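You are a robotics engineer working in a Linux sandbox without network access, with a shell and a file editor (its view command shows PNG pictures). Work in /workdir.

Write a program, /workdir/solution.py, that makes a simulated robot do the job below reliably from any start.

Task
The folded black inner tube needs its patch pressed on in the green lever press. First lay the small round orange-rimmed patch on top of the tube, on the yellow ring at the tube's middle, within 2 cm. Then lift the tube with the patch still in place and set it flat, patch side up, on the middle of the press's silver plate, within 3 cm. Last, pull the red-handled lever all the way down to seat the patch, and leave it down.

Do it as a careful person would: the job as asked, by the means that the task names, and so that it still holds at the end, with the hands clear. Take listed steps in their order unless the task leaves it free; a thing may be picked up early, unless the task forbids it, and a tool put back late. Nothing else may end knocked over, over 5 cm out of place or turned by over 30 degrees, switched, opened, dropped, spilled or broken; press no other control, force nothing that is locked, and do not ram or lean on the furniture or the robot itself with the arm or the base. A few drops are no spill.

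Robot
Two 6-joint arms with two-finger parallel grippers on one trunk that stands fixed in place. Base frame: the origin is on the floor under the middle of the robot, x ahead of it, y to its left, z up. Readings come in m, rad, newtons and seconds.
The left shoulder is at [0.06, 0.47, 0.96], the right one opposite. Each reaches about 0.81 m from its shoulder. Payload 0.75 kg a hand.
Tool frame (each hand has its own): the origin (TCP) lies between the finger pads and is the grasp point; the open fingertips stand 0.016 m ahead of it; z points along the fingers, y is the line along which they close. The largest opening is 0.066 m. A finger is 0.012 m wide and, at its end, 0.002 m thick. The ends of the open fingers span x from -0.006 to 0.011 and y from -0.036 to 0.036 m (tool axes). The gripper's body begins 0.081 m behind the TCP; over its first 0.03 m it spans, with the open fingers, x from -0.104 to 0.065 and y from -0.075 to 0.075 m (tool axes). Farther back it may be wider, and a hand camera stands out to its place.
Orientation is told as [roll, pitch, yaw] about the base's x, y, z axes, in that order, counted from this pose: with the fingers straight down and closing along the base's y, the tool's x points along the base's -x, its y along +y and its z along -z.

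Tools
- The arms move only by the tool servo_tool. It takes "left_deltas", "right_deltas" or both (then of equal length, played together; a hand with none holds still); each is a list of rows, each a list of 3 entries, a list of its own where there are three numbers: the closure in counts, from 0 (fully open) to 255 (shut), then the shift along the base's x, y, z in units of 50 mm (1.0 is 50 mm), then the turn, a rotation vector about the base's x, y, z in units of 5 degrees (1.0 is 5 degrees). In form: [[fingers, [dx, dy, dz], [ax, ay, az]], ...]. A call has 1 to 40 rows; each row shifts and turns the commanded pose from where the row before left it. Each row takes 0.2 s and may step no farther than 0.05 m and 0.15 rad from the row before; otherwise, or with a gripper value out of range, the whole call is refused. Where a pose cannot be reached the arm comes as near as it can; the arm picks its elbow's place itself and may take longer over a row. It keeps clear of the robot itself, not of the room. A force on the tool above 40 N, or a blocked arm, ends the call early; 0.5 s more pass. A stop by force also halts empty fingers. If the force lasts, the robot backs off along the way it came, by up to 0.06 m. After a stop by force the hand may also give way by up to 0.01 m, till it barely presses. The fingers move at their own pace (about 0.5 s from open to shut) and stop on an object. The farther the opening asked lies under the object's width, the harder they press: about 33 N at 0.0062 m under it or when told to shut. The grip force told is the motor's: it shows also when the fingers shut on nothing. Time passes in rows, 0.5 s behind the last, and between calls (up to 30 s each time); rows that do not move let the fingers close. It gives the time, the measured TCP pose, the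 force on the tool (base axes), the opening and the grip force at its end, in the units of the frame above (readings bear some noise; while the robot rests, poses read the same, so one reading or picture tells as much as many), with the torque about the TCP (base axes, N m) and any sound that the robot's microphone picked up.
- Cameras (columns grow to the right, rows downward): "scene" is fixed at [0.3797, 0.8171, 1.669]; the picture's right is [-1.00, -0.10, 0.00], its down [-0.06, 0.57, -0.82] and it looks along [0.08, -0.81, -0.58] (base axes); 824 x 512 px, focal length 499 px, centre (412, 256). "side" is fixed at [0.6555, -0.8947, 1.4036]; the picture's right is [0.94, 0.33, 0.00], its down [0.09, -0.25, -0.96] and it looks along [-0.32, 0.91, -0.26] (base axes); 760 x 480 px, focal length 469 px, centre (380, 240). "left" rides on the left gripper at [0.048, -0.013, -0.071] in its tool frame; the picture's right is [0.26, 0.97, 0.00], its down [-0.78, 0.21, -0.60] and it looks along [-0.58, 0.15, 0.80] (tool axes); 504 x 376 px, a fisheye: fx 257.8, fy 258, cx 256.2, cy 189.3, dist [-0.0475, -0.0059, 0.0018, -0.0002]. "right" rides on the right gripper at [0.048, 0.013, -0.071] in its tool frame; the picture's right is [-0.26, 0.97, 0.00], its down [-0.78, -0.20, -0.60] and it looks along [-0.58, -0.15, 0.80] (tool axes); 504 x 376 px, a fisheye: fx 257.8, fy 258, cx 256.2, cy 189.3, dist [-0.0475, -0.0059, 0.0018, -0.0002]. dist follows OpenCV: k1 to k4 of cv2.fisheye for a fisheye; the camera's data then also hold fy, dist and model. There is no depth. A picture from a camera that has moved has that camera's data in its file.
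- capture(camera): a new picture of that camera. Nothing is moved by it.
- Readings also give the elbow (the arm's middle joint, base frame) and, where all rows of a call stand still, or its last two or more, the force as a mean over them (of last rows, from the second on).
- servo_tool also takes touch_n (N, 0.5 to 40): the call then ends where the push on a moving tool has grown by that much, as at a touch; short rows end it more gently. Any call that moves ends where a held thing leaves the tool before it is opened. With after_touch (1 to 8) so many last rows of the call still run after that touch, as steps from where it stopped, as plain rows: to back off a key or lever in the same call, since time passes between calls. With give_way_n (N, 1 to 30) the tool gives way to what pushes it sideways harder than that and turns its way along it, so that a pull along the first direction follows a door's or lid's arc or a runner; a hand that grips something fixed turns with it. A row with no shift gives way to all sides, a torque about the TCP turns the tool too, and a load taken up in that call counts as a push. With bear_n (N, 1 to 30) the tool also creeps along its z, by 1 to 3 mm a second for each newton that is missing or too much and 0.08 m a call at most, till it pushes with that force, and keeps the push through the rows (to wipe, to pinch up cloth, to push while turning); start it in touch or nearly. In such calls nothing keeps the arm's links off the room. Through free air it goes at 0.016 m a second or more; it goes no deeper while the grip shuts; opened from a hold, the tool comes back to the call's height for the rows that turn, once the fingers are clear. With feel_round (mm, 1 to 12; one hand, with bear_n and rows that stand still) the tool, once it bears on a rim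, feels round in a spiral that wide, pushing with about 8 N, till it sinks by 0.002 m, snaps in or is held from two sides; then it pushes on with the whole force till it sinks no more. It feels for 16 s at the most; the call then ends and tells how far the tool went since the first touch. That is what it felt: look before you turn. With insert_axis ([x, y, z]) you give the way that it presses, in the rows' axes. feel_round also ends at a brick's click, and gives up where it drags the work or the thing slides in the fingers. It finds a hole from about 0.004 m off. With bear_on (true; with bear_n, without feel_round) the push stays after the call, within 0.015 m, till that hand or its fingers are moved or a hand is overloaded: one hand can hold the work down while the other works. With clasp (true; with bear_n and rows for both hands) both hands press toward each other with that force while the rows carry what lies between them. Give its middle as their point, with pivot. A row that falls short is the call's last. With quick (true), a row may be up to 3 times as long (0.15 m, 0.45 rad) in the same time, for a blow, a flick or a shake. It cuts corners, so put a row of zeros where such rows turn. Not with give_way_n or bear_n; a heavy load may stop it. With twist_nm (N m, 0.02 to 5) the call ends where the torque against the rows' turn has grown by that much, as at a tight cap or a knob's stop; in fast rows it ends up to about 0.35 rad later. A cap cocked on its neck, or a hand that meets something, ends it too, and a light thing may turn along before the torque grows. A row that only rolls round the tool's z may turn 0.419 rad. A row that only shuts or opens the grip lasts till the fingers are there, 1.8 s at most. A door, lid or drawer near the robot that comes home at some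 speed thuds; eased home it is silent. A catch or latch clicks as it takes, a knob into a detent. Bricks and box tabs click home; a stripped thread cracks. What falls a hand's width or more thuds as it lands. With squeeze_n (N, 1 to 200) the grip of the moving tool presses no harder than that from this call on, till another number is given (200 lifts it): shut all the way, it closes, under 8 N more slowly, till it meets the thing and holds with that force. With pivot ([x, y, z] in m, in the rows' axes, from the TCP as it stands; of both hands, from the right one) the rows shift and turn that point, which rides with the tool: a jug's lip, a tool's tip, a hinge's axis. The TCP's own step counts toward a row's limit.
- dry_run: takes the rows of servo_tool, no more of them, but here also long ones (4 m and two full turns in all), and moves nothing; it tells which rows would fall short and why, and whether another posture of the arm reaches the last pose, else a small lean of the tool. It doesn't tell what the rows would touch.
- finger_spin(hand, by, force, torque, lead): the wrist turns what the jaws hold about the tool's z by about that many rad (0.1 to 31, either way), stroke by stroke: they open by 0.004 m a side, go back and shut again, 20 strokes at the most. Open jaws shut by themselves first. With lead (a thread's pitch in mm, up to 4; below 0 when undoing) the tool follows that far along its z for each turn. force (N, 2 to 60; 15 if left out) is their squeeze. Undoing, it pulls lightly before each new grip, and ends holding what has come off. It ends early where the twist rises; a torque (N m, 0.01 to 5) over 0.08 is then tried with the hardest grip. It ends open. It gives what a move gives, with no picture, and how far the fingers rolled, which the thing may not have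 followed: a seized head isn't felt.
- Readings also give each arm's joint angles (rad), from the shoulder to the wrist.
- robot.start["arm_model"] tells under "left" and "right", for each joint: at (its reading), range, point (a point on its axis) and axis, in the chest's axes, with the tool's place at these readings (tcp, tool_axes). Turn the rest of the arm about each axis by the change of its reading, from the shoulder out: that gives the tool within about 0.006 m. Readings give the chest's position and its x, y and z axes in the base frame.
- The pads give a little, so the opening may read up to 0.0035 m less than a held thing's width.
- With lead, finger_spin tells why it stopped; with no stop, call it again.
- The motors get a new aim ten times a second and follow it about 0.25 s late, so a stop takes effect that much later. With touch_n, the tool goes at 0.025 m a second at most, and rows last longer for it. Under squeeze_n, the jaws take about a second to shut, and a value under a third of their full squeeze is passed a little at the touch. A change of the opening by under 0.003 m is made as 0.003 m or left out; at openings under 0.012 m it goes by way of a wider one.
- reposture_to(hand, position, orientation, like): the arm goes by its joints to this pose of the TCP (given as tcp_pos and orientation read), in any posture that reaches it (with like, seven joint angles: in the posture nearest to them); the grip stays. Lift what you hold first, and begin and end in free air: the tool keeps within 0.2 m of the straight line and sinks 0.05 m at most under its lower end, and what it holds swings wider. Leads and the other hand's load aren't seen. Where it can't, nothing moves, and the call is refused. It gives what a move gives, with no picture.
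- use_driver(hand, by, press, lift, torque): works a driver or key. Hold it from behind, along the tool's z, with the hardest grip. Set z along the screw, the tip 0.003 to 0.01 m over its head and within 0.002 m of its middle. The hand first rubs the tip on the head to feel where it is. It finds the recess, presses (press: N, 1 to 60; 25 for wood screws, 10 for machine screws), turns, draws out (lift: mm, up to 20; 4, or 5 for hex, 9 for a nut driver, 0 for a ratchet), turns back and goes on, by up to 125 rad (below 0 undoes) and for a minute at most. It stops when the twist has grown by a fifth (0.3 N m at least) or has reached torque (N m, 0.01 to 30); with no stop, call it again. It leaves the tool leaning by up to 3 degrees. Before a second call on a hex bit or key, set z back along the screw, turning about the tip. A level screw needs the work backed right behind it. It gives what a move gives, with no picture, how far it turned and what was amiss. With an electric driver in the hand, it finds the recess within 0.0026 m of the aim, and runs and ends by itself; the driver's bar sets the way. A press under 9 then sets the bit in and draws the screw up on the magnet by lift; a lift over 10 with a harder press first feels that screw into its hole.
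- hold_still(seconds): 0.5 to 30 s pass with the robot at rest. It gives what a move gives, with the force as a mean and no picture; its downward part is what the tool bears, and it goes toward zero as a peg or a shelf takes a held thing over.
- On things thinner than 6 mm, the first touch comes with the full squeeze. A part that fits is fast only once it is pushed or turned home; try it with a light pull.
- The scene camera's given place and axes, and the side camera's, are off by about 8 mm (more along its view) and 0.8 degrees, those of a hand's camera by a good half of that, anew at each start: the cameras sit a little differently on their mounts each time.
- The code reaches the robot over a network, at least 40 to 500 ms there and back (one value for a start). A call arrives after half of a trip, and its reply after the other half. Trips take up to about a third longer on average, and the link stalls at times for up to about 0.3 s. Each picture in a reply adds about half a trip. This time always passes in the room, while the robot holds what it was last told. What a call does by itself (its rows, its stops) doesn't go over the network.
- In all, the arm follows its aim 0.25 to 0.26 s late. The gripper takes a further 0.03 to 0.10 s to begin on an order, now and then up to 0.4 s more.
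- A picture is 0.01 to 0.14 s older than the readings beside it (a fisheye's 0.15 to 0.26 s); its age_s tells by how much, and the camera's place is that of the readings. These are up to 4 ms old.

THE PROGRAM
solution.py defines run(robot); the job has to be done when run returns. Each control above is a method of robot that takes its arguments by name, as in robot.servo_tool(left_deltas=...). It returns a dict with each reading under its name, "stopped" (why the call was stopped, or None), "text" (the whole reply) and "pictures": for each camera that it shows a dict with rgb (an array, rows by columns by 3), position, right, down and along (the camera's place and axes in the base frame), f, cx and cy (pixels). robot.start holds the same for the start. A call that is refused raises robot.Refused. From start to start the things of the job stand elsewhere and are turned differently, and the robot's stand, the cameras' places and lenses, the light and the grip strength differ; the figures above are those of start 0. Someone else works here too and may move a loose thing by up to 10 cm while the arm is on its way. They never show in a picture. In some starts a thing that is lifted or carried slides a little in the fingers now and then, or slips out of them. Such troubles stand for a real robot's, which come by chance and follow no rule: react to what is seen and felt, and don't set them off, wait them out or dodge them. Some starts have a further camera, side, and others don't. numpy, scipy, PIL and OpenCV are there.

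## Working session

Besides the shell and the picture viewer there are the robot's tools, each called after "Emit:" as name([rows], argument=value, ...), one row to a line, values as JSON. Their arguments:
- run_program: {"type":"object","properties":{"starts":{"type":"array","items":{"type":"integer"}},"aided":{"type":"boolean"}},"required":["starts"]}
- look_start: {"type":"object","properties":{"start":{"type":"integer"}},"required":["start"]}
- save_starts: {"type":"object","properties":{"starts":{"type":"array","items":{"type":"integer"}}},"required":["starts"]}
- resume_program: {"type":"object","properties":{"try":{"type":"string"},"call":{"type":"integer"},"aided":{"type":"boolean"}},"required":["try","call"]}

Start 0 reads:
t: 0.0
left_tcp_pos: [0.3006, 0.4697, 1.1582]
left_orientation: [0.001, 0.007, 0.002]
left_force: [0.6, 0.3, -0.6]
left_torque: [-0.01, 0.02, 0.02]
left_gripper_width: 0.0659
left_gripper_force: 0.0
left_joint angles: [0.002, -0.335, 0.0, 1.583, -0.002, 1.901, 0.003]
left_elbow: [0.018, 0.47, 1.263]
right_tcp_pos: [0.3005, -0.4698, 1.1587]
right_orientation: [0.0, 0.005, 0.003]
right_force: [0.5, 0.1, 0.4]
right_torque: [-0.03, 0.06, -0.01]
right_gripper_width: 0.0659
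right_gripper_force: 0.0
right_joint angles: [0.002, -0.337, 0.0, 1.583, -0.002, 1.901, -0.003]
right_elbow: [0.017, -0.4702, 1.2629]
chest position: [0.0, -0.0001, 0.9602]
chest axes: [[1.0, 0.0, 0.0], [0.0, 1.0, 0.0], [0.0, 0.0, 1.0]]
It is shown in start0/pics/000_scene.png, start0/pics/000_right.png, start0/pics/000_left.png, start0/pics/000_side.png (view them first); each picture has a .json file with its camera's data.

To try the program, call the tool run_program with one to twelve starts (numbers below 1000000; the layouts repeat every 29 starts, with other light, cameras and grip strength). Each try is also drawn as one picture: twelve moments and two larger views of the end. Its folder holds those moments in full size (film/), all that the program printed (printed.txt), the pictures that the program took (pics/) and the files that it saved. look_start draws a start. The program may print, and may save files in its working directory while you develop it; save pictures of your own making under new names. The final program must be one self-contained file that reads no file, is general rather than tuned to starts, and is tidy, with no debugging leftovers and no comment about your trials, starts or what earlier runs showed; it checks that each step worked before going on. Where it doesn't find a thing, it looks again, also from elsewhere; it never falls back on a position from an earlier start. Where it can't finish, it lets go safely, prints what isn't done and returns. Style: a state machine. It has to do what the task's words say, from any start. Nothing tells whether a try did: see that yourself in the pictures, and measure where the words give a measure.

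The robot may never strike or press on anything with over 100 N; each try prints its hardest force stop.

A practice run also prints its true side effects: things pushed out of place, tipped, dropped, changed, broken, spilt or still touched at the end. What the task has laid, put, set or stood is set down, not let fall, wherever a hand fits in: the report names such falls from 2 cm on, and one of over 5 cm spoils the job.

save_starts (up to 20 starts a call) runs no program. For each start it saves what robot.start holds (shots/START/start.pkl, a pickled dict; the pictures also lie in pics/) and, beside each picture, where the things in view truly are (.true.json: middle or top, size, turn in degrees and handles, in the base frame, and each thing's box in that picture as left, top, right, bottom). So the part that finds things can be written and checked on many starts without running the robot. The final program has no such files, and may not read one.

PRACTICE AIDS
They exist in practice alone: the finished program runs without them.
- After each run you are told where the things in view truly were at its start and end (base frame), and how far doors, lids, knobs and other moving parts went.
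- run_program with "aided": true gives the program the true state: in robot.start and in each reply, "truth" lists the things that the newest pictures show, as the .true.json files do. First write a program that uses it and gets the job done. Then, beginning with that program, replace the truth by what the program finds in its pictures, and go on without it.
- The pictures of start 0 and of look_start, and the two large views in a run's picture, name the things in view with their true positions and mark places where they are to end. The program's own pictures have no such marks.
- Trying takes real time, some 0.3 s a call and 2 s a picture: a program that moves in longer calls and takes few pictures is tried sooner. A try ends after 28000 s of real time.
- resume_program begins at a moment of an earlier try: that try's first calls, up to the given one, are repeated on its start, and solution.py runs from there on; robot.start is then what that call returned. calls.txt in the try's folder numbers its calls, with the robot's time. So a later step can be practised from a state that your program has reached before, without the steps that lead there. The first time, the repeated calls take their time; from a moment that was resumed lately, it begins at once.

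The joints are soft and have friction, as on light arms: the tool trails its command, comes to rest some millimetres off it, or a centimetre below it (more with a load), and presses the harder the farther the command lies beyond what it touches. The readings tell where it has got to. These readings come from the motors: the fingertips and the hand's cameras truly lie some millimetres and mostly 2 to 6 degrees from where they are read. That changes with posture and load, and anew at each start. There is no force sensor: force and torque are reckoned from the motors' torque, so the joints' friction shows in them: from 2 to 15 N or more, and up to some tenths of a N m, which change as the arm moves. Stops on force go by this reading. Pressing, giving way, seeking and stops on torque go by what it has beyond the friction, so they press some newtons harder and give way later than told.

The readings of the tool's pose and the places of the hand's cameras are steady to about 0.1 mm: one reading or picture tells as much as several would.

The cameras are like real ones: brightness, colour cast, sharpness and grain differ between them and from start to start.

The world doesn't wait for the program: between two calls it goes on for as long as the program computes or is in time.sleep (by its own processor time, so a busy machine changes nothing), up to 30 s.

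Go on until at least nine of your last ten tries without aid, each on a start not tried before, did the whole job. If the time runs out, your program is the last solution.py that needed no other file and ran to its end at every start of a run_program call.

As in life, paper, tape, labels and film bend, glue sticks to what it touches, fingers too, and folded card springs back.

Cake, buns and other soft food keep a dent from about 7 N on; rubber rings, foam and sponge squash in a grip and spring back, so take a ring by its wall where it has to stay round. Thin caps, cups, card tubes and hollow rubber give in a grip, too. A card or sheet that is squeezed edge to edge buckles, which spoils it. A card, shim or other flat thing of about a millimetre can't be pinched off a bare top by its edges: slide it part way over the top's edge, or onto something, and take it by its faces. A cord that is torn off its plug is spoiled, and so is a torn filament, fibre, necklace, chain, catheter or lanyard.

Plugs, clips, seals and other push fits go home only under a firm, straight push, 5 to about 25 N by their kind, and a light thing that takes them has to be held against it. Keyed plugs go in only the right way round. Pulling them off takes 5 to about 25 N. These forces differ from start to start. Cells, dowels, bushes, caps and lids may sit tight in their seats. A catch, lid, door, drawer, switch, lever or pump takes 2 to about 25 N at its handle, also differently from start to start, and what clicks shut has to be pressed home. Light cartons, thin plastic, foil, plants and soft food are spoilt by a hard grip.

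```bash
cd /workdir; ls -laR . | head -50; for f in start0/pics/*.json; do echo $f; cat $f; echo; done; nproc; free -g; python3 -c "import cv2, scipy, numpy; print(cv2.__version__, scipy.__version__, numpy.__version__)"; python3 --version
```

```text
.:
total 16
drwxr-xr-x  4 agent agent 4096 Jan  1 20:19 .
drwxr-xr-x 22 root  root  4096 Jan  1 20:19 ..
drwxr-xr-x  2 agent agent 4096 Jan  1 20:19 pics
drwxr-xr-x  3 agent agent 4096 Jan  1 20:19 start0

./pics:
total 8
drwxr-xr-x 2 agent agent 4096 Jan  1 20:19 .
drwxr-xr-x 4 agent agent 4096 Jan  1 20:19 ..

./start0:
total 12
drwxr-xr-x 3 agent agent 4096 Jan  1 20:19 .
drwxr-xr-x 4 agent agent 4096 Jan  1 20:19 ..
drwxr-xr-x 2 agent agent 4096 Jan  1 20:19 pics

./start0/pics:
total 1796
drwxr-xr-x 2 agent agent   4096 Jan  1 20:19 .
drwxr-xr-x 3 agent agent   4096 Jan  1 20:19 ..
-rw-r--r-- 1 agent agent    275 Jan  1  1970 000_left.json
-rw-r--r-- 1 agent agent 280564 Jan  1  1970 000_left.png
-rw-r--r-- 1 agent agent    274 Jan  1  1970 000_right.json
-rw-r--r-- 1 agent agent 230303 Jan  1  1970 000_right.png
-rw-r--r-- 1 agent agent    196 Jan  1  1970 000_scene.json
-rw-r--r-- 1 agent agent 693522 Jan  1  1970 000_scene.png
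-rw-r--r-- 1 agent agent    197 Jan  1  1970 000_side.json
-rw-r--r-- 1 agent agent 599954 Jan  1  1970 000_side.png
start0/pics/000_left.json
{"position": [0.2523, 0.4572, 1.2282], "right": [-0.2587, 0.9659, 0.0042], "down": [0.7786, 0.206, 0.5927], "along": [0.5717, 0.1565, -0.8053], "f": 257.8, "cx": 256.2, "cy": 189.3, "fy": 258.0, "dist": [-0.0475, -0.0059, 0.0018, -0.0002], "model": "fisheye", "age_s": 0.173}
start0/pics/000_right.json
{"position": [0.2531, -0.457, 1.23], "right": [0.2509, 0.968, -0.0012], "down": [0.7795, -0.2013, 0.5932], "along": [0.574, -0.1498, -0.8051], "f": 257.8, "cx": 256.2, "cy": 189.3, "fy": 258.0, "dist": [-0.0475, -0.0059, 0.0018, -0.0002], "model": "fisheye", "age_s": 0.226}
start0/pics/000_scene.json
{"position": [0.3797, 0.8171, 1.669], "right": [-0.9954, -0.0955, 0.0], "down": [-0.055, 0.5729, -0.8178], "along": [0.0781, -0.814, -0.5756], "f": 498.9, "cx": 412.0, "cy": 256.0, "age_s": 0.081}
start0/pics/000_side.json
{"position": [0.6555, -0.8947, 1.4036], "right": [0.944, 0.3298, 0.0], "down": [0.0874, -0.2501, -0.9643], "along": [-0.3181, 0.9103, -0.2649], "f": 469.3, "cx": 380.0, "cy": 240.0, "age_s": 0.093}
2
               total        used        free      shared  buff/cache   available
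Mem:               3           0           3           0           0           3
Swap:              0           0           0
4.12.0 1.16.1 2.3.5
Python 3.13.15
```

View /workdir/start0/pics/000_scene.png

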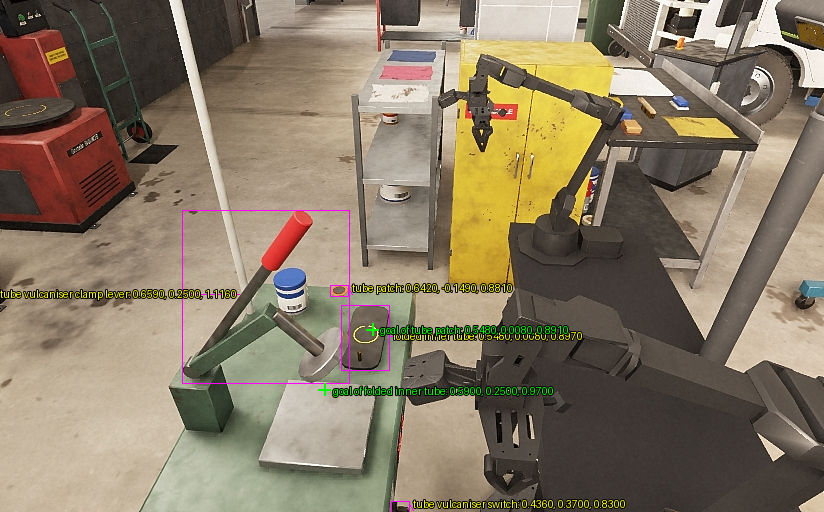

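View /workdir/start0/pics/000_side.png

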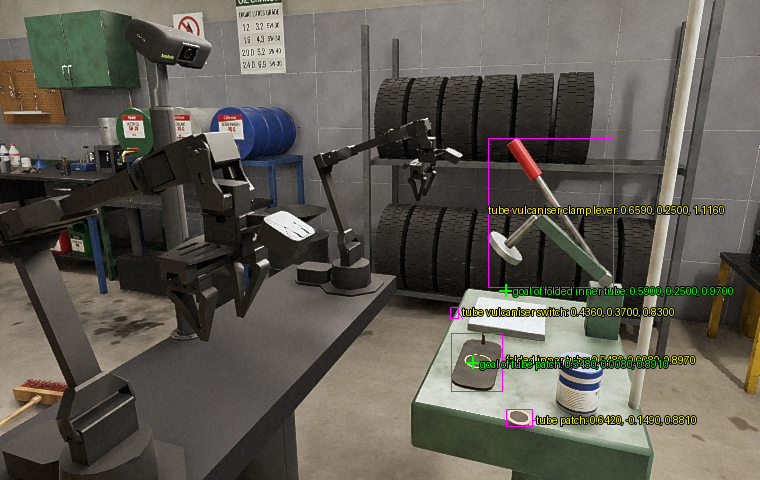

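View /workdir/start0/pics/000_left.png

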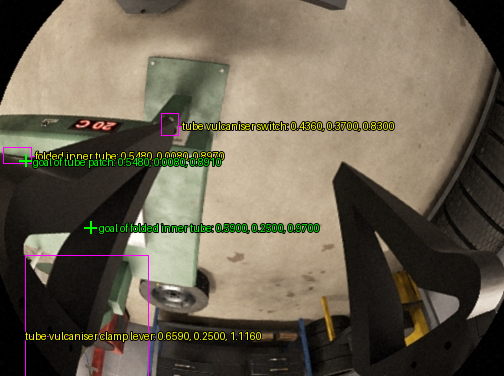

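View /workdir/start0/pics/000_right.png

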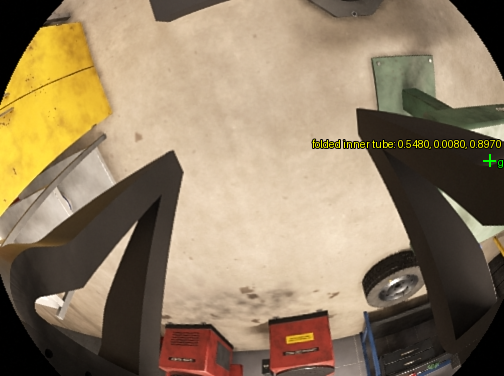

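Emit:
save_starts(starts=[0,1,2,3,4,5,6,7,8,9,10,11,12,13,14,15,16,17,18,19])

```text
shots/0: start.pkl, pics/000_scene.true.json, pics/000_right.true.json, pics/000_left.true.json, pics/000_side.true.json
shots/1: start.pkl, pics/000_scene.true.json, pics/000_right.true.json, pics/000_left.true.json, pics/000_side.true.json
shots/2: start.pkl, pics/000_scene.true.json, pics/000_right.true.json, pics/000_left.true.json, pics/000_side.true.json
shots/3: start.pkl, pics/000_scene.true.json, pics/000_right.true.json, pics/000_left.true.json, pics/000_side.true.json
shots/4: start.pkl, pics/000_scene.true.json, pics/000_right.true.json, pics/000_left.true.json, pics/000_side.true.json
shots/5: start.pkl, pics/000_scene.true.json, pics/000_right.true.json, pics/000_left.true.json, pics/000_side.true.json
shots/6: start.pkl, pics/000_scene.true.json, pics/000_right.true.json, pics/000_left.true.json, pics/000_side.true.json
shots/7: start.pkl, pics/000_scene.true.json, pics/000_right.true.json, pics/000_left.true.json, pics/000_side.true.json
shots/8: start.pkl, pics/000_scene.true.json, pics/000_right.true.json, pics/000_left.true.json, pics/000_side.true.json
shots/9: start.pkl, pics/000_scene.true.json, pics/000_right.true.json, pics/000_left.true.json, pics/000_side.true.json
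shots/10: start.pkl, pics/000_scene.true.json, pics/000_right.true.json, pics/000_left.true.json, pics/000_side.true.json
shots/11: start.pkl, pics/000_scene.true.json, pics/000_right.true.json, pics/000_left.true.json, pics/000_side.true.json
shots/12: start.pkl, pics/000_scene.true.json, pics/000_right.true.json, pics/000_left.true.json, pics/000_side.true.json
shots/13: start.pkl, pics/000_scene.true.json, pics/000_right.true.json, pics/000_left.true.json, pics/000_side.true.json
shots/14: start.pkl, pics/000_scene.true.json, pics/000_right.true.json, pics/000_left.true.json, pics/000_side.true.json
shots/15: start.pkl, pics/000_scene.true.json, pics/000_right.true.json, pics/000_left.true.json, pics/000_side.true.json
shots/16: start.pkl, pics/000_scene.true.json, pics/000_right.true.json, pics/000_left.true.json, pics/000_side.true.json
shots/17: start.pkl, pics/000_scene.true.json, pics/000_right.true.json, pics/000_left.true.json, pics/000_side.true.json
shots/18: start.pkl, pics/000_scene.true.json, pics/000_right.true.json, pics/000_left.true.json, pics/000_side.true.json
shots/19: start.pkl, pics/000_scene.true.json, pics/000_right.true.json, pics/000_left.true.json, pics/000_side.true.json
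```

```bash
cd /workdir; ls -R shots/0; for f in shots/0/pics/*.true.json; do echo $f; cat $f; echo; done; python3 -c "
import pickle, pprint
d=pickle.load(open('shots/0/start.pkl','rb'))
for k,v in d.items():
    if k=='pictures':
        for c,p in v.items():
            print(c,{kk:(vv if kk!='rgb' else vv.shape) for kk,vv in p.items()})
    else: print(k, pprint.pformat(v,width=200))
"
```

```text
shots/0:
pics
start.pkl

shots/0/pics:
000_left.json
000_left.png
000_left.true.json
000_right.json
000_right.png
000_right.true.json
000_scene.json
000_scene.png
000_scene.true.json
000_side.json
000_side.png
000_side.true.json
shots/0/pics/000_left.true.json
{"time_s": 0.0, "things": [{"name": "tube patch", "centre": [0.642, -0.149, 0.881], "size": [0.044, 0.044, 0.002], "yaw": 62.0, "tilt": 0, "foot_top_z": [0.88, 0.882]}, {"name": "folded inner tube", "centre": [0.548, 0.008, 0.897], "size": [0.2, 0.085, 0.035], "yaw": 90.0, "tilt": 0, "foot_top_z": [0.88, 0.915], "box": [3, 147, 31, 163]}, {"name": "vulcaniser plate", "top": [0.59, 0.25, 0.9], "size": [0.18, 0.18], "yaw": -90.0}, {"name": "tube vulcaniser clamp lever", "centre": [0.659, 0.25, 1.116], "handles": [[0.6, 0.25, 1.29]], "moves": "turns", "axis": [0.0, -1.0, 0.0], "pivot": [0.8, 0.25, 1.02], "now": 0.0, "shut_open": [0.0, 40.0], "box": [25, 255, 148, 412]}, {"name": "tube vulcaniser switch", "centre": [0.436, 0.37, 0.83], "handles": [[0.429, 0.37, 0.83]], "moves": "turns", "axis": [1.0, 0.0, 0.0], "pivot": [0.45, 0.37, 0.83], "now": 0.0, "shut_open": [0.0, 90.0], "box": [161, 113, 178, 135]}]}
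shots/0/pics/000_right.true.json
{"time_s": 0.0, "things": [{"name": "tube patch", "centre": [0.642, -0.149, 0.881], "size": [0.044, 0.044, 0.002], "yaw": 62.0, "tilt": 0, "foot_top_z": [0.88, 0.882]}, {"name": "folded inner tube", "centre": [0.548, 0.008, 0.897], "size": [0.2, 0.085, 0.035], "yaw": 90.0, "tilt": 0, "foot_top_z": [0.88, 0.915], "box": [507, 139, 517, 147]}, {"name": "vulcaniser plate", "top": [0.59, 0.25, 0.9], "size": [0.18, 0.18], "yaw": -90.0}, {"name": "tube vulcaniser clamp lever", "centre": [0.659, 0.25, 1.116], "handles": [[0.6, 0.25, 1.29]], "moves": "turns", "axis": [0.0, -1.0, 0.0], "pivot": [0.8, 0.25, 1.02], "now": 0.0, "shut_open": [0.0, 40.0]}, {"name": "tube vulcaniser switch", "centre": [0.436, 0.37, 0.83], "handles": [[0.429, 0.37, 0.83]], "moves": "turns", "axis": [1.0, 0.0, 0.0], "pivot": [0.45, 0.37, 0.83], "now": 0.0, "shut_open": [0.0, 90.0]}]}
shots/0/pics/000_scene.true.json
{"time_s": 0.0, "things": [{"name": "tube patch", "centre": [0.642, -0.149, 0.881], "size": [0.044, 0.044, 0.002], "yaw": 62.0, "tilt": 0, "foot_top_z": [0.88, 0.882], "box": [330, 285, 348, 296]}, {"name": "folded inner tube", "centre": [0.548, 0.008, 0.897], "size": [0.2, 0.085, 0.035], "yaw": 90.0, "tilt": 0, "foot_top_z": [0.88, 0.915], "box": [341, 305, 389, 370]}, {"name": "vulcaniser plate", "top": [0.59, 0.25, 0.9], "size": [0.18, 0.18], "yaw": -90.0}, {"name": "tube vulcaniser clamp lever", "centre": [0.659, 0.25, 1.116], "handles": [[0.6, 0.25, 1.29]], "moves": "turns", "axis": [0.0, -1.0, 0.0], "pivot": [0.8, 0.25, 1.02], "now": 0.0, "shut_open": [0.0, 40.0], "box": [182, 210, 349, 383]}, {"name": "tube vulcaniser switch", "centre": [0.436, 0.37, 0.83], "handles": [[0.429, 0.37, 0.83]], "moves": "turns", "axis": [1.0, 0.0, 0.0], "pivot": [0.45, 0.37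, 0.83], "now": 0.0, "shut_open": [0.0, 90.0], "box": [391, 501, 409, 512]}]}
shots/0/pics/000_side.true.json
{"time_s": 0.0, "things": [{"name": "tube patch", "centre": [0.642, -0.149, 0.881], "size": [0.044, 0.044, 0.002], "yaw": 62.0, "tilt": 0, "foot_top_z": [0.88, 0.882], "box": [506, 409, 532, 426]}, {"name": "folded inner tube", "centre": [0.548, 0.008, 0.897], "size": [0.2, 0.085, 0.035], "yaw": 90.0, "tilt": 0, "foot_top_z": [0.88, 0.915], "box": [451, 333, 502, 391]}, {"name": "vulcaniser plate", "top": [0.59, 0.25, 0.9], "size": [0.18, 0.18], "yaw": -90.0}, {"name": "tube vulcaniser clamp lever", "centre": [0.659, 0.25, 1.116], "handles": [[0.6, 0.25, 1.29]], "moves": "turns", "axis": [0.0, -1.0, 0.0], "pivot": [0.8, 0.25, 1.02], "now": 0.0, "shut_open": [0.0, 40.0], "box": [488, 138, 613, 287]}, {"name": "tube vulcaniser switch", "centre": [0.436, 0.37, 0.83], "handles": [[0.429, 0.37, 0.83]], "moves": "turns", "axis": [1.0, 0.0, 0.0], "pivot": [0.45, 0.37, 0.83], "now": 0.0, "shut_open": [0.0, 90.0], "box": [450, 307, 458, 318]}]}
stopped None
text ('t: 0.0\n'
 'left_tcp_pos: [0.3006, 0.4697, 1.1582]\n'
 'left_orientation: [0.001, 0.007, 0.002]\n'
 'left_force: [0.6, 0.3, -0.6]\n'
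 'left_torque: [-0.01, 0.02, 0.02]\n'
 'left_gripper_width: 0.0659\n'
 'left_gripper_force: 0.0\n'
 'left_joint angles: [0.002, -0.335, 0.0, 1.583, -0.002, 1.901, 0.003]\n'
 'left_elbow: [0.018, 0.47, 1.263]\n'
 'right_tcp_pos: [0.3005, -0.4698, 1.1587]\n'
 'right_orientation: [0.0, 0.005, 0.003]\n'
 'right_force: [0.5, 0.1, 0.4]\n'
 'right_torque: [-0.03, 0.06, -0.01]\n'
 'right_gripper_width: 0.0659\n'
 'right_gripper_force: 0.0\n'
 'right_joint angles: [0.002, -0.337, 0.0, 1.583, -0.002, 1.901, -0.003]\n'
 'right_elbow: [0.017, -0.4702, 1.2629]\n'
 'chest position: [0.0, -0.0001, 0.9602]\n'
 'chest axes: [[1.0, 0.0, 0.0], [0.0, 1.0, 0.0], [0.0, 0.0, 1.0]]')
t 0.0
left_tcp_pos [0.3006, 0.4697, 1.1582]
left_orientation [0.001, 0.007, 0.002]
left_force [0.6, 0.3, -0.6]
left_torque [-0.01, 0.02, 0.02]
left_gripper_width 0.0659
left_gripper_force 0.0
left_joint angles [0.002, -0.335, 0.0, 1.583, -0.002, 1.901, 0.003]
left_elbow [0.018, 0.47, 1.263]
right_tcp_pos [0.3005, -0.4698, 1.1587]
right_orientation [0.0, 0.005, 0.003]
right_force [0.5, 0.1, 0.4]
right_torque [-0.03, 0.06, -0.01]
right_gripper_width 0.0659
right_gripper_force 0.0
right_joint angles [0.002, -0.337, 0.0, 1.583, -0.002, 1.901, -0.003]
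right_elbow [0.017, -0.4702, 1.2629]
chest position [0.0, -0.0001, 0.9602]
chest axes [[1.0, 0.0, 0.0], [0.0, 1.0, 0.0], [0.0, 0.0, 1.0]]
scene {'position': array([0.3797, 0.8171, 1.669 ]), 'right': array([-0.9954, -0.0955,  0.    ]), 'down': array([-0.055 ,  0.5729, -0.8178]), 'along': array([ 0.0781, -0.814 , -0.5756]), 'f': 498.9, 'cx': 412.0, 'cy': 256.0, 'age_s': 0.081, 'rgb': (512, 824, 3)}
right {'position': array([ 0.2531, -0.457 ,  1.23  ]), 'right': array([ 0.2509,  0.968 , -0.0012]), 'down': array([ 0.7795, -0.2013,  0.5932]), 'along': array([ 0.574 , -0.1498, -0.8051]), 'f': 257.8, 'cx': 256.2, 'cy': 189.3, 'fy': 258.0, 'dist': array([-0.0475, -0.0059,  0.0018, -0.0002]), 'model': 'fisheye', 'age_s': 0.226, 'rgb': (376, 504, 3)}
left {'position': array([0.2523, 0.4572, 1.2282]), 'right': array([-0.2587,  0.9659,  0.0042]), 'down': array([0.7786, 0.206 , 0.5927]), 'along': array([ 0.5717,  0.1565, -0.8053]), 'f': 257.8, 'cx': 256.2, 'cy': 189.3, 'fy': 258.0, 'dist': array([-0.0475, -0.0059,  0.0018, -0.0002]), 'model': 'fisheye', 'age_s': 0.173, 'rgb': (376, 504, 3)}
side {'position': array([ 0.6555, -0.8947,  1.4036]), 'right': array([0.944 , 0.3298, 0.    ]), 'down': array([ 0.0874, -0.2501, -0.9643]), 'along': array([-0.3181,  0.9103, -0.2649]), 'f': 469.3, 'cx': 380.0, 'cy': 240.0, 'age_s': 0.093, 'rgb': (480, 760, 3)}
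arm_model {'left': {'at': [0.00262, -0.33528, 0.0, 1.58371, -0.00192, 1.90014, 0.00279],
          'axis': [[0.0, 0.0, -1.0], [0.0025, 1.0, 0.0], [0.0, 0.0, 0.0], [0.0025, 1.0, 0.0], [-0.9485, 0.0024, -0.3168], [0.0019, 1.0, 0.0018], [0.007, -0.0018, 1.0]],
          'point': [[0.06, 0.47, -0.0481], [0.06, 0.47, 0.0], [0.06, 0.47, 0.0], [0.0175, 0.4701, 0.3029], [0.2072, 0.4696, 0.3663], [0.3021, 0.4694, 0.3979], [0.3013, 0.4696, 0.2932]],
          'range': [[-3.05433, 3.05433], [-1.81514, 1.22173], [0.0, 0.0], [0.03491, 3.10669], [-3.05433, 3.05433], [-1.8326, 2.19911], [-3.05433, 3.05433]],
          'slides': [False, False, False, False, False, False, False],
          'tcp': [0.3007, 0.4697, 0.1982],
          'tool_axes': [[-1.0, -0.0017, 0.0062], [-0.0017, 1.0, 0.0018], [-0.0062, 0.0018, -1.0]]},
 'right': {'at': [0.00105, -0.33667, 0.0, 1.58354, -0.00087, 1.90066, -0.00367],
           'axis': [[0.0, 0.0, 1.0], [-0.001, 1.0, 0.0], [0.0, 0.0, 0.0], [-0.001, 1.0, 0.0], [0.948, 0.001, 0.3183], [-0.0007, 1.0, -0.0009], [-0.0059, -0.0009, -1.0]],
           'point': [[0.06, -0.47, -0.048], [0.06, -0.47, 0.0], [0.06, -0.47, 0.0], [0.0171, -0.47, 0.3028], [0.2067, -0.4699, 0.3665], [0.3015, -0.4698, 0.3983], [0.3009, -0.4698, 0.2936]],
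           'range': [[-3.05433, 3.05433], [-1.81514, 1.22173], [0.0, 0.0], [0.03491, 3.10669], [-3.05433, 3.05433], [-1.8326, 2.19911], [-3.05433, 3.05433]],
           'slides': [False, False, False, False, False, False, False],
           'tcp': [0.3004, -0.4699, 0.1986],
           'tool_axes': [[-1.0, -0.0036, 0.0051], [-0.0036, 1.0, -0.0009], [-0.0051, -0.0009, -1.0]]}}
```

Emit:
save_starts(starts=[20,21,22,23,24,25,26,27,28,29,30,31,32,33,34,35,36,37,38,39])

```text
shots/20: start.pkl, pics/000_scene.true.json, pics/000_right.true.json, pics/000_left.true.json, pics/000_side.true.json
shots/21: start.pkl, pics/000_scene.true.json, pics/000_right.true.json, pics/000_left.true.json, pics/000_side.true.json
shots/22: start.pkl, pics/000_scene.true.json, pics/000_right.true.json, pics/000_left.true.json, pics/000_side.true.json
shots/23: start.pkl, pics/000_scene.true.json, pics/000_right.true.json, pics/000_left.true.json, pics/000_side.true.json
shots/24: start.pkl, pics/000_scene.true.json, pics/000_right.true.json, pics/000_left.true.json, pics/000_side.true.json
shots/25: start.pkl, pics/000_scene.true.json, pics/000_right.true.json, pics/000_left.true.json, pics/000_side.true.json
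shots/26: start.pkl, pics/000_scene.true.json, pics/000_right.true.json, pics/000_left.true.json, pics/000_side.true.json
shots/27: start.pkl, pics/000_scene.true.json, pics/000_right.true.json, pics/000_left.true.json, pics/000_side.true.json
shots/28: start.pkl, pics/000_scene.true.json, pics/000_right.true.json, pics/000_left.true.json, pics/000_side.true.json
shots/29: start.pkl, pics/000_scene.true.json, pics/000_right.true.json, pics/000_left.true.json, pics/000_side.true.json
shots/30: start.pkl, pics/000_scene.true.json, pics/000_right.true.json, pics/000_left.true.json, pics/000_side.true.json
shots/31: start.pkl, pics/000_scene.true.json, pics/000_right.true.json, pics/000_left.true.json, pics/000_side.true.json
shots/32: start.pkl, pics/000_scene.true.json, pics/000_right.true.json, pics/000_left.true.json, pics/000_side.true.json
shots/33: start.pkl, pics/000_scene.true.json, pics/000_right.true.json, pics/000_left.true.json, pics/000_side.true.json
shots/34: start.pkl, pics/000_scene.true.json, pics/000_right.true.json, pics/000_left.true.json, pics/000_side.true.json
shots/35: start.pkl, pics/000_scene.true.json, pics/000_right.true.json, pics/000_left.true.json, pics/000_side.true.json
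shots/36: start.pkl, pics/000_scene.true.json, pics/000_right.true.json, pics/000_left.true.json, pics/000_side.true.json
shots/37: start.pkl, pics/000_scene.true.json, pics/000_right.true.json, pics/000_left.true.json, pics/000_side.true.json
shots/38: start.pkl, pics/000_scene.true.json, pics/000_right.true.json, pics/000_left.true.json, pics/000_side.true.json
shots/39: start.pkl, pics/000_scene.true.json, pics/000_right.true.json, pics/000_left.true.json, pics/000_side.true.json
```

```bash
cd /workdir; cat > summ.py <<'E'
import pickle, json, glob, sys
import numpy as np
for s in sorted(int(p.split('/')[1]) for p in glob.glob('shots/*')):
    d=pickle.load(open(f'shots/{s}/start.pkl','rb'))
    T={t['name']:t for t in json.load(open(f'shots/{s}/pics/000_scene.true.json'))['things']}
    p=T['tube patch']; t=T['folded inner tube']; pl=T['vulcaniser plate']; lv=T['tube vulcaniser clamp lever']
    print(s, 'P',p['centre'],p['size'][0],'T',t['centre'],t['size'],t['yaw'],'PL',pl['top'],pl['size'],pl['yaw'],'H',lv['handles'][0],'piv',lv['pivot'],lv['shut_open'], 'side' in d['pictures'], np.round(d['pictures']['scene']['position'],2), round(d['pictures']['scene']['f']), d['chest position'], [n for n in T if n not in ('tube patch','folded inner tube','vulcaniser plate','tube vulcaniser clamp lever','tube vulcaniser switch')])
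E
python3 summ.py
```

```text
0 P [0.642, -0.149, 0.881] 0.044 T [0.548, 0.008, 0.897] [0.2, 0.085, 0.035] 90.0 PL [0.59, 0.25, 0.9] [0.18, 0.18] -90.0 H [0.6, 0.25, 1.29] piv [0.8, 0.25, 1.02] [0.0, 40.0] True [0.38 0.82 1.67] 499 [0.0, -0.0001, 0.9602] []
1 P [0.597, -0.115, 0.881] 0.044 T [0.568, 0.036, 0.897] [0.2, 0.085, 0.035] 90.0 PL [0.59, 0.25, 0.9] [0.18, 0.18] -90.0 H [0.6, 0.25, 1.29] piv [0.8, 0.25, 1.02] [0.0, 40.0] True [ 0.82 -0.94  2.02] 703 [-0.0, 0.0001, 0.9599] []
2 P [0.554, -0.091, 0.881] 0.044 T [0.571, 0.092, 0.897] [0.2, 0.085, 0.035] 90.0 PL [0.64, 0.3, 0.9] [0.18, 0.18] -90.0 H [0.65, 0.3, 1.29] piv [0.85, 0.3, 1.02] [0.0, 40.0] True [0.91 0.73 1.69] 535 [0.0, 0.0, 0.9601] []
3 P [0.321, -0.095, 0.881] 0.044 T [0.479, -0.08, 0.897] [0.2, 0.085, 0.035] 90.0 PL [0.44, 0.2, 0.9] [0.18, 0.18] -90.0 H [0.45, 0.2, 1.29] piv [0.65, 0.2, 1.02] [0.0, 40.0] True [ 0.29 -0.62  1.88] 524 [0.0, -0.0001, 0.9602] []
4 P [0.602, -0.054, 0.881] 0.044 T [0.485, -0.008, 0.897] [0.2, 0.085, 0.035] 90.0 PL [0.54, 0.2, 0.9] [0.18, 0.18] -90.0 H [0.55, 0.2, 1.29] piv [0.75, 0.2, 1.02] [0.0, 40.0] True [ 0.52 -0.58  1.92] 587 [-0.0002, 0.0002, 0.96] []
5 P [0.486, -0.021, 0.881] 0.044 T [0.563, -0.001, 0.897] [0.2, 0.085, 0.035] 90.0 PL [0.59, 0.25, 0.9] [0.18, 0.18] -90.0 H [0.6, 0.25, 1.29] piv [0.8, 0.25, 1.02] [0.0, 40.0] True [ 0.21 -0.6   1.89] 600 [0.0, 0.0002, 0.96] []
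6 P [0.531, -0.137, 0.881] 0.044 T [0.505, 0.02, 0.897] [0.2, 0.085, 0.035] 90.0 PL [0.59, 0.25, 0.9] [0.18, 0.18] -90.0 H [0.6, 0.25, 1.29] piv [0.8, 0.25, 1.02] [0.0, 40.0] True [0.64 0.79 1.69] 526 [0.0001, 0.0, 0.9601] []
7 P [0.438, -0.202, 0.881] 0.044 T [0.523, -0.062, 0.897] [0.2, 0.085, 0.035] 90.0 PL [0.54, 0.2, 0.9] [0.18, 0.18] -90.0 H [0.55, 0.2, 1.29] piv [0.75, 0.2, 1.02] [0.0, 40.0] True [ 0.27 -0.66  1.84] 488 [-0.0, -0.0, 0.96] []
8 P [0.591, -0.141, 0.881] 0.044 T [0.556, 0.04, 0.897] [0.2, 0.085, 0.035] 90.0 PL [0.64, 0.25, 0.9] [0.18, 0.18] -90.0 H [0.65, 0.25, 1.29] piv [0.85, 0.25, 1.02] [0.0, 40.0] True [ 1.12 -0.56  1.68] 535 [-0.0001, -0.0001, 0.9602] []
9 P [0.631, -0.141, 0.881] 0.044 T [0.587, 0.037, 0.897] [0.2, 0.085, 0.035] 90.0 PL [0.64, 0.25, 0.9] [0.18, 0.18] -90.0 H [0.65, 0.25, 1.29] piv [0.85, 0.25, 1.02] [0.0, 40.0] True [ 0.8  -0.63  1.87] 522 [0.0, -0.0001, 0.9601] []
10 P [0.516, -0.103, 0.881] 0.044 T [0.634, -0.054, 0.897] [0.2, 0.085, 0.035] 90.0 PL [0.59, 0.25, 0.9] [0.18, 0.18] -90.0 H [0.6, 0.25, 1.29] piv [0.8, 0.25, 1.02] [0.0, 40.0] True [ 0.75 -0.48  1.96] 533 [-0.0001, 0.0, 0.96] []
11 P [0.621, -0.071, 0.881] 0.044 T [0.586, 0.079, 0.897] [0.2, 0.085, 0.035] 90.0 PL [0.59, 0.3, 0.9] [0.18, 0.18] -90.0 H [0.6, 0.3, 1.29] piv [0.8, 0.3, 1.02] [0.0, 40.0] True [ 0.16 -0.67  1.8 ] 583 [-0.0, -0.0001, 0.96] []
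12 P [0.533, -0.079, 0.881] 0.044 T [0.431, 0.063, 0.897] [0.2, 0.085, 0.035] 90.0 PL [0.54, 0.3, 0.9] [0.18, 0.18] -90.0 H [0.55, 0.3, 1.29] piv [0.75, 0.3, 1.02] [0.0, 40.0] True [ 0.65 -0.6   1.9 ] 477 [0.0, -0.0001, 0.96] []
13 P [0.589, -0.068, 0.881] 0.044 T [0.486, 0.061, 0.897] [0.2, 0.085, 0.035] 90.0 PL [0.59, 0.3, 0.9] [0.18, 0.18] -90.0 H [0.6, 0.3, 1.29] piv [0.8, 0.3, 1.02] [0.0, 40.0] True [ 1.01 -0.57  1.71] 526 [-0.0001, 0.0001, 0.96] []
14 P [0.391, -0.154, 0.881] 0.044 T [0.354, -0.01, 0.897] [0.2, 0.085, 0.035] 90.0 PL [0.44, 0.2, 0.9] [0.18, 0.18] -90.0 H [0.45, 0.2, 1.29] piv [0.65, 0.2, 1.02] [0.0, 40.0] True [ 0.85 -0.75  2.06] 703 [0.0001, -0.0001, 0.96] []
15 P [0.628, -0.148, 0.881] 0.044 T [0.492, -0.029, 0.897] [0.2, 0.085, 0.035] 90.0 PL [0.54, 0.2, 0.9] [0.18, 0.18] -90.0 H [0.55, 0.2, 1.29] piv [0.75, 0.2, 1.02] [0.0, 40.0] True [ 0.63 -0.52  1.94] 521 [-0.0001, -0.0, 0.9601] []
16 P [0.456, -0.157, 0.881] 0.044 T [0.335, -0.08, 0.897] [0.2, 0.085, 0.035] 90.0 PL [0.44, 0.2, 0.9] [0.18, 0.18] -90.0 H [0.45, 0.2, 1.29] piv [0.65, 0.2, 1.02] [0.0, 40.0] True [ 0.2  -0.59  1.9 ] 524 [0.0, -0.0, 0.96] []
17 P [0.611, -0.113, 0.881] 0.044 T [0.491, -0.007, 0.897] [0.2, 0.085, 0.035] 90.0 PL [0.54, 0.2, 0.9] [0.18, 0.18] -90.0 H [0.55, 0.2, 1.29] piv [0.75, 0.2, 1.02] [0.0, 40.0] True [ 0.68 -0.69  1.76] 495 [-0.0, -0.0, 0.96] []
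18 P [0.617, -0.097, 0.881] 0.044 T [0.599, 0.109, 0.897] [0.2, 0.085, 0.035] 90.0 PL [0.64, 0.3, 0.9] [0.18, 0.18] -90.0 H [0.65, 0.3, 1.29] piv [0.85, 0.3, 1.02] [0.0, 40.0] True [ 0.89 -0.48  1.95] 563 [-0.0, 0.0001, 0.9601] []
19 P [0.573, -0.054, 0.881] 0.044 T [0.586, 0.105, 0.897] [0.2, 0.085, 0.035] 90.0 PL [0.64, 0.3, 0.9] [0.18, 0.18] -90.0 H [0.65, 0.3, 1.29] piv [0.85, 0.3, 1.02] [0.0, 40.0] True [ 0.98 -0.85  2.08] 703 [-0.0001, 0.0, 0.9601] []
20 P [0.452, -0.17, 0.881] 0.044 T [0.561, -0.091, 0.897] [0.2, 0.085, 0.035] 90.0 PL [0.54, 0.2, 0.9] [0.18, 0.18] -90.0 H [0.55, 0.2, 1.29] piv [0.75, 0.2, 1.02] [0.0, 40.0] True [ 0.96 -0.57  1.68] 486 [-0.0001, -0.0001, 0.9601] []
21 P [0.628, -0.097, 0.881] 0.044 T [0.64, 0.098, 0.897] [0.2, 0.085, 0.035] 90.0 PL [0.64, 0.3, 0.9] [0.18, 0.18] -90.0 H [0.65, 0.3, 1.29] piv [0.85, 0.3, 1.02] [0.0, 40.0] True [ 0.58 -0.77  1.77] 476 [0.0, -0.0001, 0.9599] []
22 P [0.481, -0.1, 0.881] 0.044 T [0.533, 0.09, 0.897] [0.2, 0.085, 0.035] 90.0 PL [0.59, 0.3, 0.9] [0.18, 0.18] -90.0 H [0.6, 0.3, 1.29] piv [0.8, 0.3, 1.02] [0.0, 40.0] True [ 1.2  -0.81  1.89] 703 [-0.0001, 0.0, 0.9601] []
23 P [0.358, -0.155, 0.881] 0.044 T [0.549, -0.029, 0.897] [0.2, 0.085, 0.035] 90.0 PL [0.44, 0.2, 0.9] [0.18, 0.18] -90.0 H [0.45, 0.2, 1.29] piv [0.65, 0.2, 1.02] [0.0, 40.0] True [ 0.01 -0.62  1.8 ] 423 [-0.0, -0.0001, 0.9599] []
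24 P [0.48, -0.046, 0.881] 0.044 T [0.551, 0.082, 0.897] [0.2, 0.085, 0.035] 90.0 PL [0.59, 0.35, 0.9] [0.18, 0.18] -90.0 H [0.6, 0.35, 1.29] piv [0.8, 0.35, 1.02] [0.0, 40.0] True [ 0.64 -0.62  1.95] 468 [0.0001, 0.0, 0.9599] []
25 P [0.519, -0.124, 0.881] 0.044 T [0.605, -0.022, 0.897] [0.2, 0.085, 0.035] 90.0 PL [0.59, 0.25, 0.9] [0.18, 0.18] -90.0 H [0.6, 0.25, 1.29] piv [0.8, 0.25, 1.02] [0.0, 40.0] True [ 0.51 -0.56  1.96] 542 [0.0001, 0.0, 0.9602] []
26 P [0.536, -0.196, 0.881] 0.044 T [0.491, -0.037, 0.897] [0.2, 0.085, 0.035] 90.0 PL [0.54, 0.2, 0.9] [0.18, 0.18] -90.0 H [0.55, 0.2, 1.29] piv [0.75, 0.2, 1.02] [0.0, 40.0] True [ 0.97 -0.82  2.01] 683 [-0.0, -0.0001, 0.96] []
27 P [0.452, -0.085, 0.881] 0.044 T [0.538, -0.048, 0.897] [0.2, 0.085, 0.035] 90.0 PL [0.54, 0.2, 0.9] [0.18, 0.18] -90.0 H [0.55, 0.2, 1.29] piv [0.75, 0.2, 1.02] [0.0, 40.0] True [ 0.75 -0.66  1.76] 517 [0.0001, 0.0001, 0.9599] []
28 P [0.597, -0.125, 0.881] 0.044 T [0.616, 0.028, 0.897] [0.2, 0.085, 0.035] 90.0 PL [0.64, 0.25, 0.9] [0.18, 0.18] -90.0 H [0.65, 0.25, 1.29] piv [0.85, 0.25, 1.02] [0.0, 40.0] True [ 0.69 -0.8   1.71] 519 [0.0001, -0.0001, 0.96] []
29 P [0.642, -0.149, 0.881] 0.044 T [0.548, 0.008, 0.897] [0.2, 0.085, 0.035] 90.0 PL [0.59, 0.25, 0.9] [0.18, 0.18] -90.0 H [0.6, 0.25, 1.29] piv [0.8, 0.25, 1.02] [0.0, 40.0] True [ 0.1  -0.51  1.92] 578 [-0.0001, 0.0, 0.9599] []
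30 P [0.597, -0.115, 0.881] 0.044 T [0.568, 0.036, 0.897] [0.2, 0.085, 0.035] 90.0 PL [0.59, 0.25, 0.9] [0.18, 0.18] -90.0 H [0.6, 0.25, 1.29] piv [0.8, 0.25, 1.02] [0.0, 40.0] True [ 1.04 -0.51  1.74] 519 [0.0, -0.0002, 0.9601] []
31 P [0.554, -0.091, 0.881] 0.044 T [0.571, 0.092, 0.897] [0.2, 0.085, 0.035] 90.0 PL [0.64, 0.3, 0.9] [0.18, 0.18] -90.0 H [0.65, 0.3, 1.29] piv [0.85, 0.3, 1.02] [0.0, 40.0] True [ 0.41 -0.78  1.75] 549 [-0.0001, 0.0, 0.9599] []
32 P [0.321, -0.095, 0.881] 0.044 T [0.479, -0.08, 0.897] [0.2, 0.085, 0.035] 90.0 PL [0.44, 0.2, 0.9] [0.18, 0.18] -90.0 H [0.45, 0.2, 1.29] piv [0.65, 0.2, 1.02] [0.0, 40.0] True [0.47 0.75 1.7 ] 532 [0.0, 0.0001, 0.96] []
33 P [0.602, -0.054, 0.881] 0.044 T [0.485, -0.008, 0.897] [0.2, 0.085, 0.035] 90.0 PL [0.54, 0.2, 0.9] [0.18, 0.18] -90.0 H [0.55, 0.2, 1.29] piv [0.75, 0.2, 1.02] [0.0, 40.0] True [ 0.06 -0.66  1.76] 414 [-0.0, -0.0001, 0.96] []
34 P [0.486, -0.021, 0.881] 0.044 T [0.563, -0.001, 0.897] [0.2, 0.085, 0.035] 90.0 PL [0.59, 0.25, 0.9] [0.18, 0.18] -90.0 H [0.6, 0.25, 1.29] piv [0.8, 0.25, 1.02] [0.0, 40.0] True [ 0.75 -0.73  1.73] 548 [0.0, 0.0, 0.9602] []
35 P [0.531, -0.137, 0.881] 0.044 T [0.505, 0.02, 0.897] [0.2, 0.085, 0.035] 90.0 PL [0.59, 0.25, 0.9] [0.18, 0.18] -90.0 H [0.6, 0.25, 1.29] piv [0.8, 0.25, 1.02] [0.0, 40.0] True [ 0.11 -0.53  1.9 ] 539 [-0.0001, 0.0001, 0.9599] []
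36 P [0.438, -0.202, 0.881] 0.044 T [0.523, -0.062, 0.897] [0.2, 0.085, 0.035] 90.0 PL [0.54, 0.2, 0.9] [0.18, 0.18] -90.0 H [0.55, 0.2, 1.29] piv [0.75, 0.2, 1.02] [0.0, 40.0] True [ 0.58 -0.56  1.92] 518 [-0.0, 0.0001, 0.9598] []
37 P [0.591, -0.141, 0.881] 0.044 T [0.556, 0.04, 0.897] [0.2, 0.085, 0.035] 90.0 PL [0.64, 0.25, 0.9] [0.18, 0.18] -90.0 H [0.65, 0.25, 1.29] piv [0.85, 0.25, 1.02] [0.0, 40.0] True [ 0.26 -0.52  1.98] 552 [-0.0001, 0.0001, 0.9601] []
38 P [0.631, -0.141, 0.881] 0.044 T [0.587, 0.037, 0.897] [0.2, 0.085, 0.035] 90.0 PL [0.64, 0.25, 0.9] [0.18, 0.18] -90.0 H [0.65, 0.25, 1.29] piv [0.85, 0.25, 1.02] [0.0, 40.0] True [ 0.26 -0.54  1.96] 561 [0.0001, -0.0, 0.96] []
39 P [0.516, -0.103, 0.881] 0.044 T [0.634, -0.054, 0.897] [0.2, 0.085, 0.035] 90.0 PL [0.59, 0.25, 0.9] [0.18, 0.18] -90.0 H [0.6, 0.25, 1.29] piv [0.8, 0.25, 1.02] [0.0, 40.0] True [ 0.25 -0.74  2.24] 703 [-0.0001, 0.0001, 0.9601] []
```

```bash
cd /workdir; mkdir -p view; cat > mont.py <<'E'
import pickle, json, sys, cv2, numpy as np
def crop(s,cam,size=420):
    d=pickle.load(open(f'shots/{s}/start.pkl','rb'))
    im=d['pictures'][cam]['rgb']
    T=json.load(open(f'shots/{s}/pics/000_{cam}.true.json'))['things']
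    b=np.array([t['box'] for t in T if 'box' in t])
    x0,y0=b[:,:2].min(0)-20; x1,y1=b[:,2:].max(0)+20
    x0=max(x0,0);y0=max(y0,0)
    c=im[y0:y1,x0:x1]
    k=size/max(c.shape[:2]); c=cv2.resize(c,None,fx=k,fy=k,interpolation=cv2.INTER_CUBIC)
    o=np.zeros((size,size,3),np.uint8); o[:c.shape[0],:c.shape[1]]=c[:size,:size]
    cv2.putText(o,str(s),(5,20),0,.7,(0,255,255),2)
    return o
for name,ss in (('a',range(0,12)),('b',range(12,24)),('c',range(24,36))):
    L=[crop(s,'scene') for s in ss]
    M=np.vstack([np.hstack(L[i:i+4]) for i in range(0,12,4)])
    cv2.imwrite(f'view/m_{name}.png',M[...,::-1])
E
python3 mont.py
```

```text
(no output)
```

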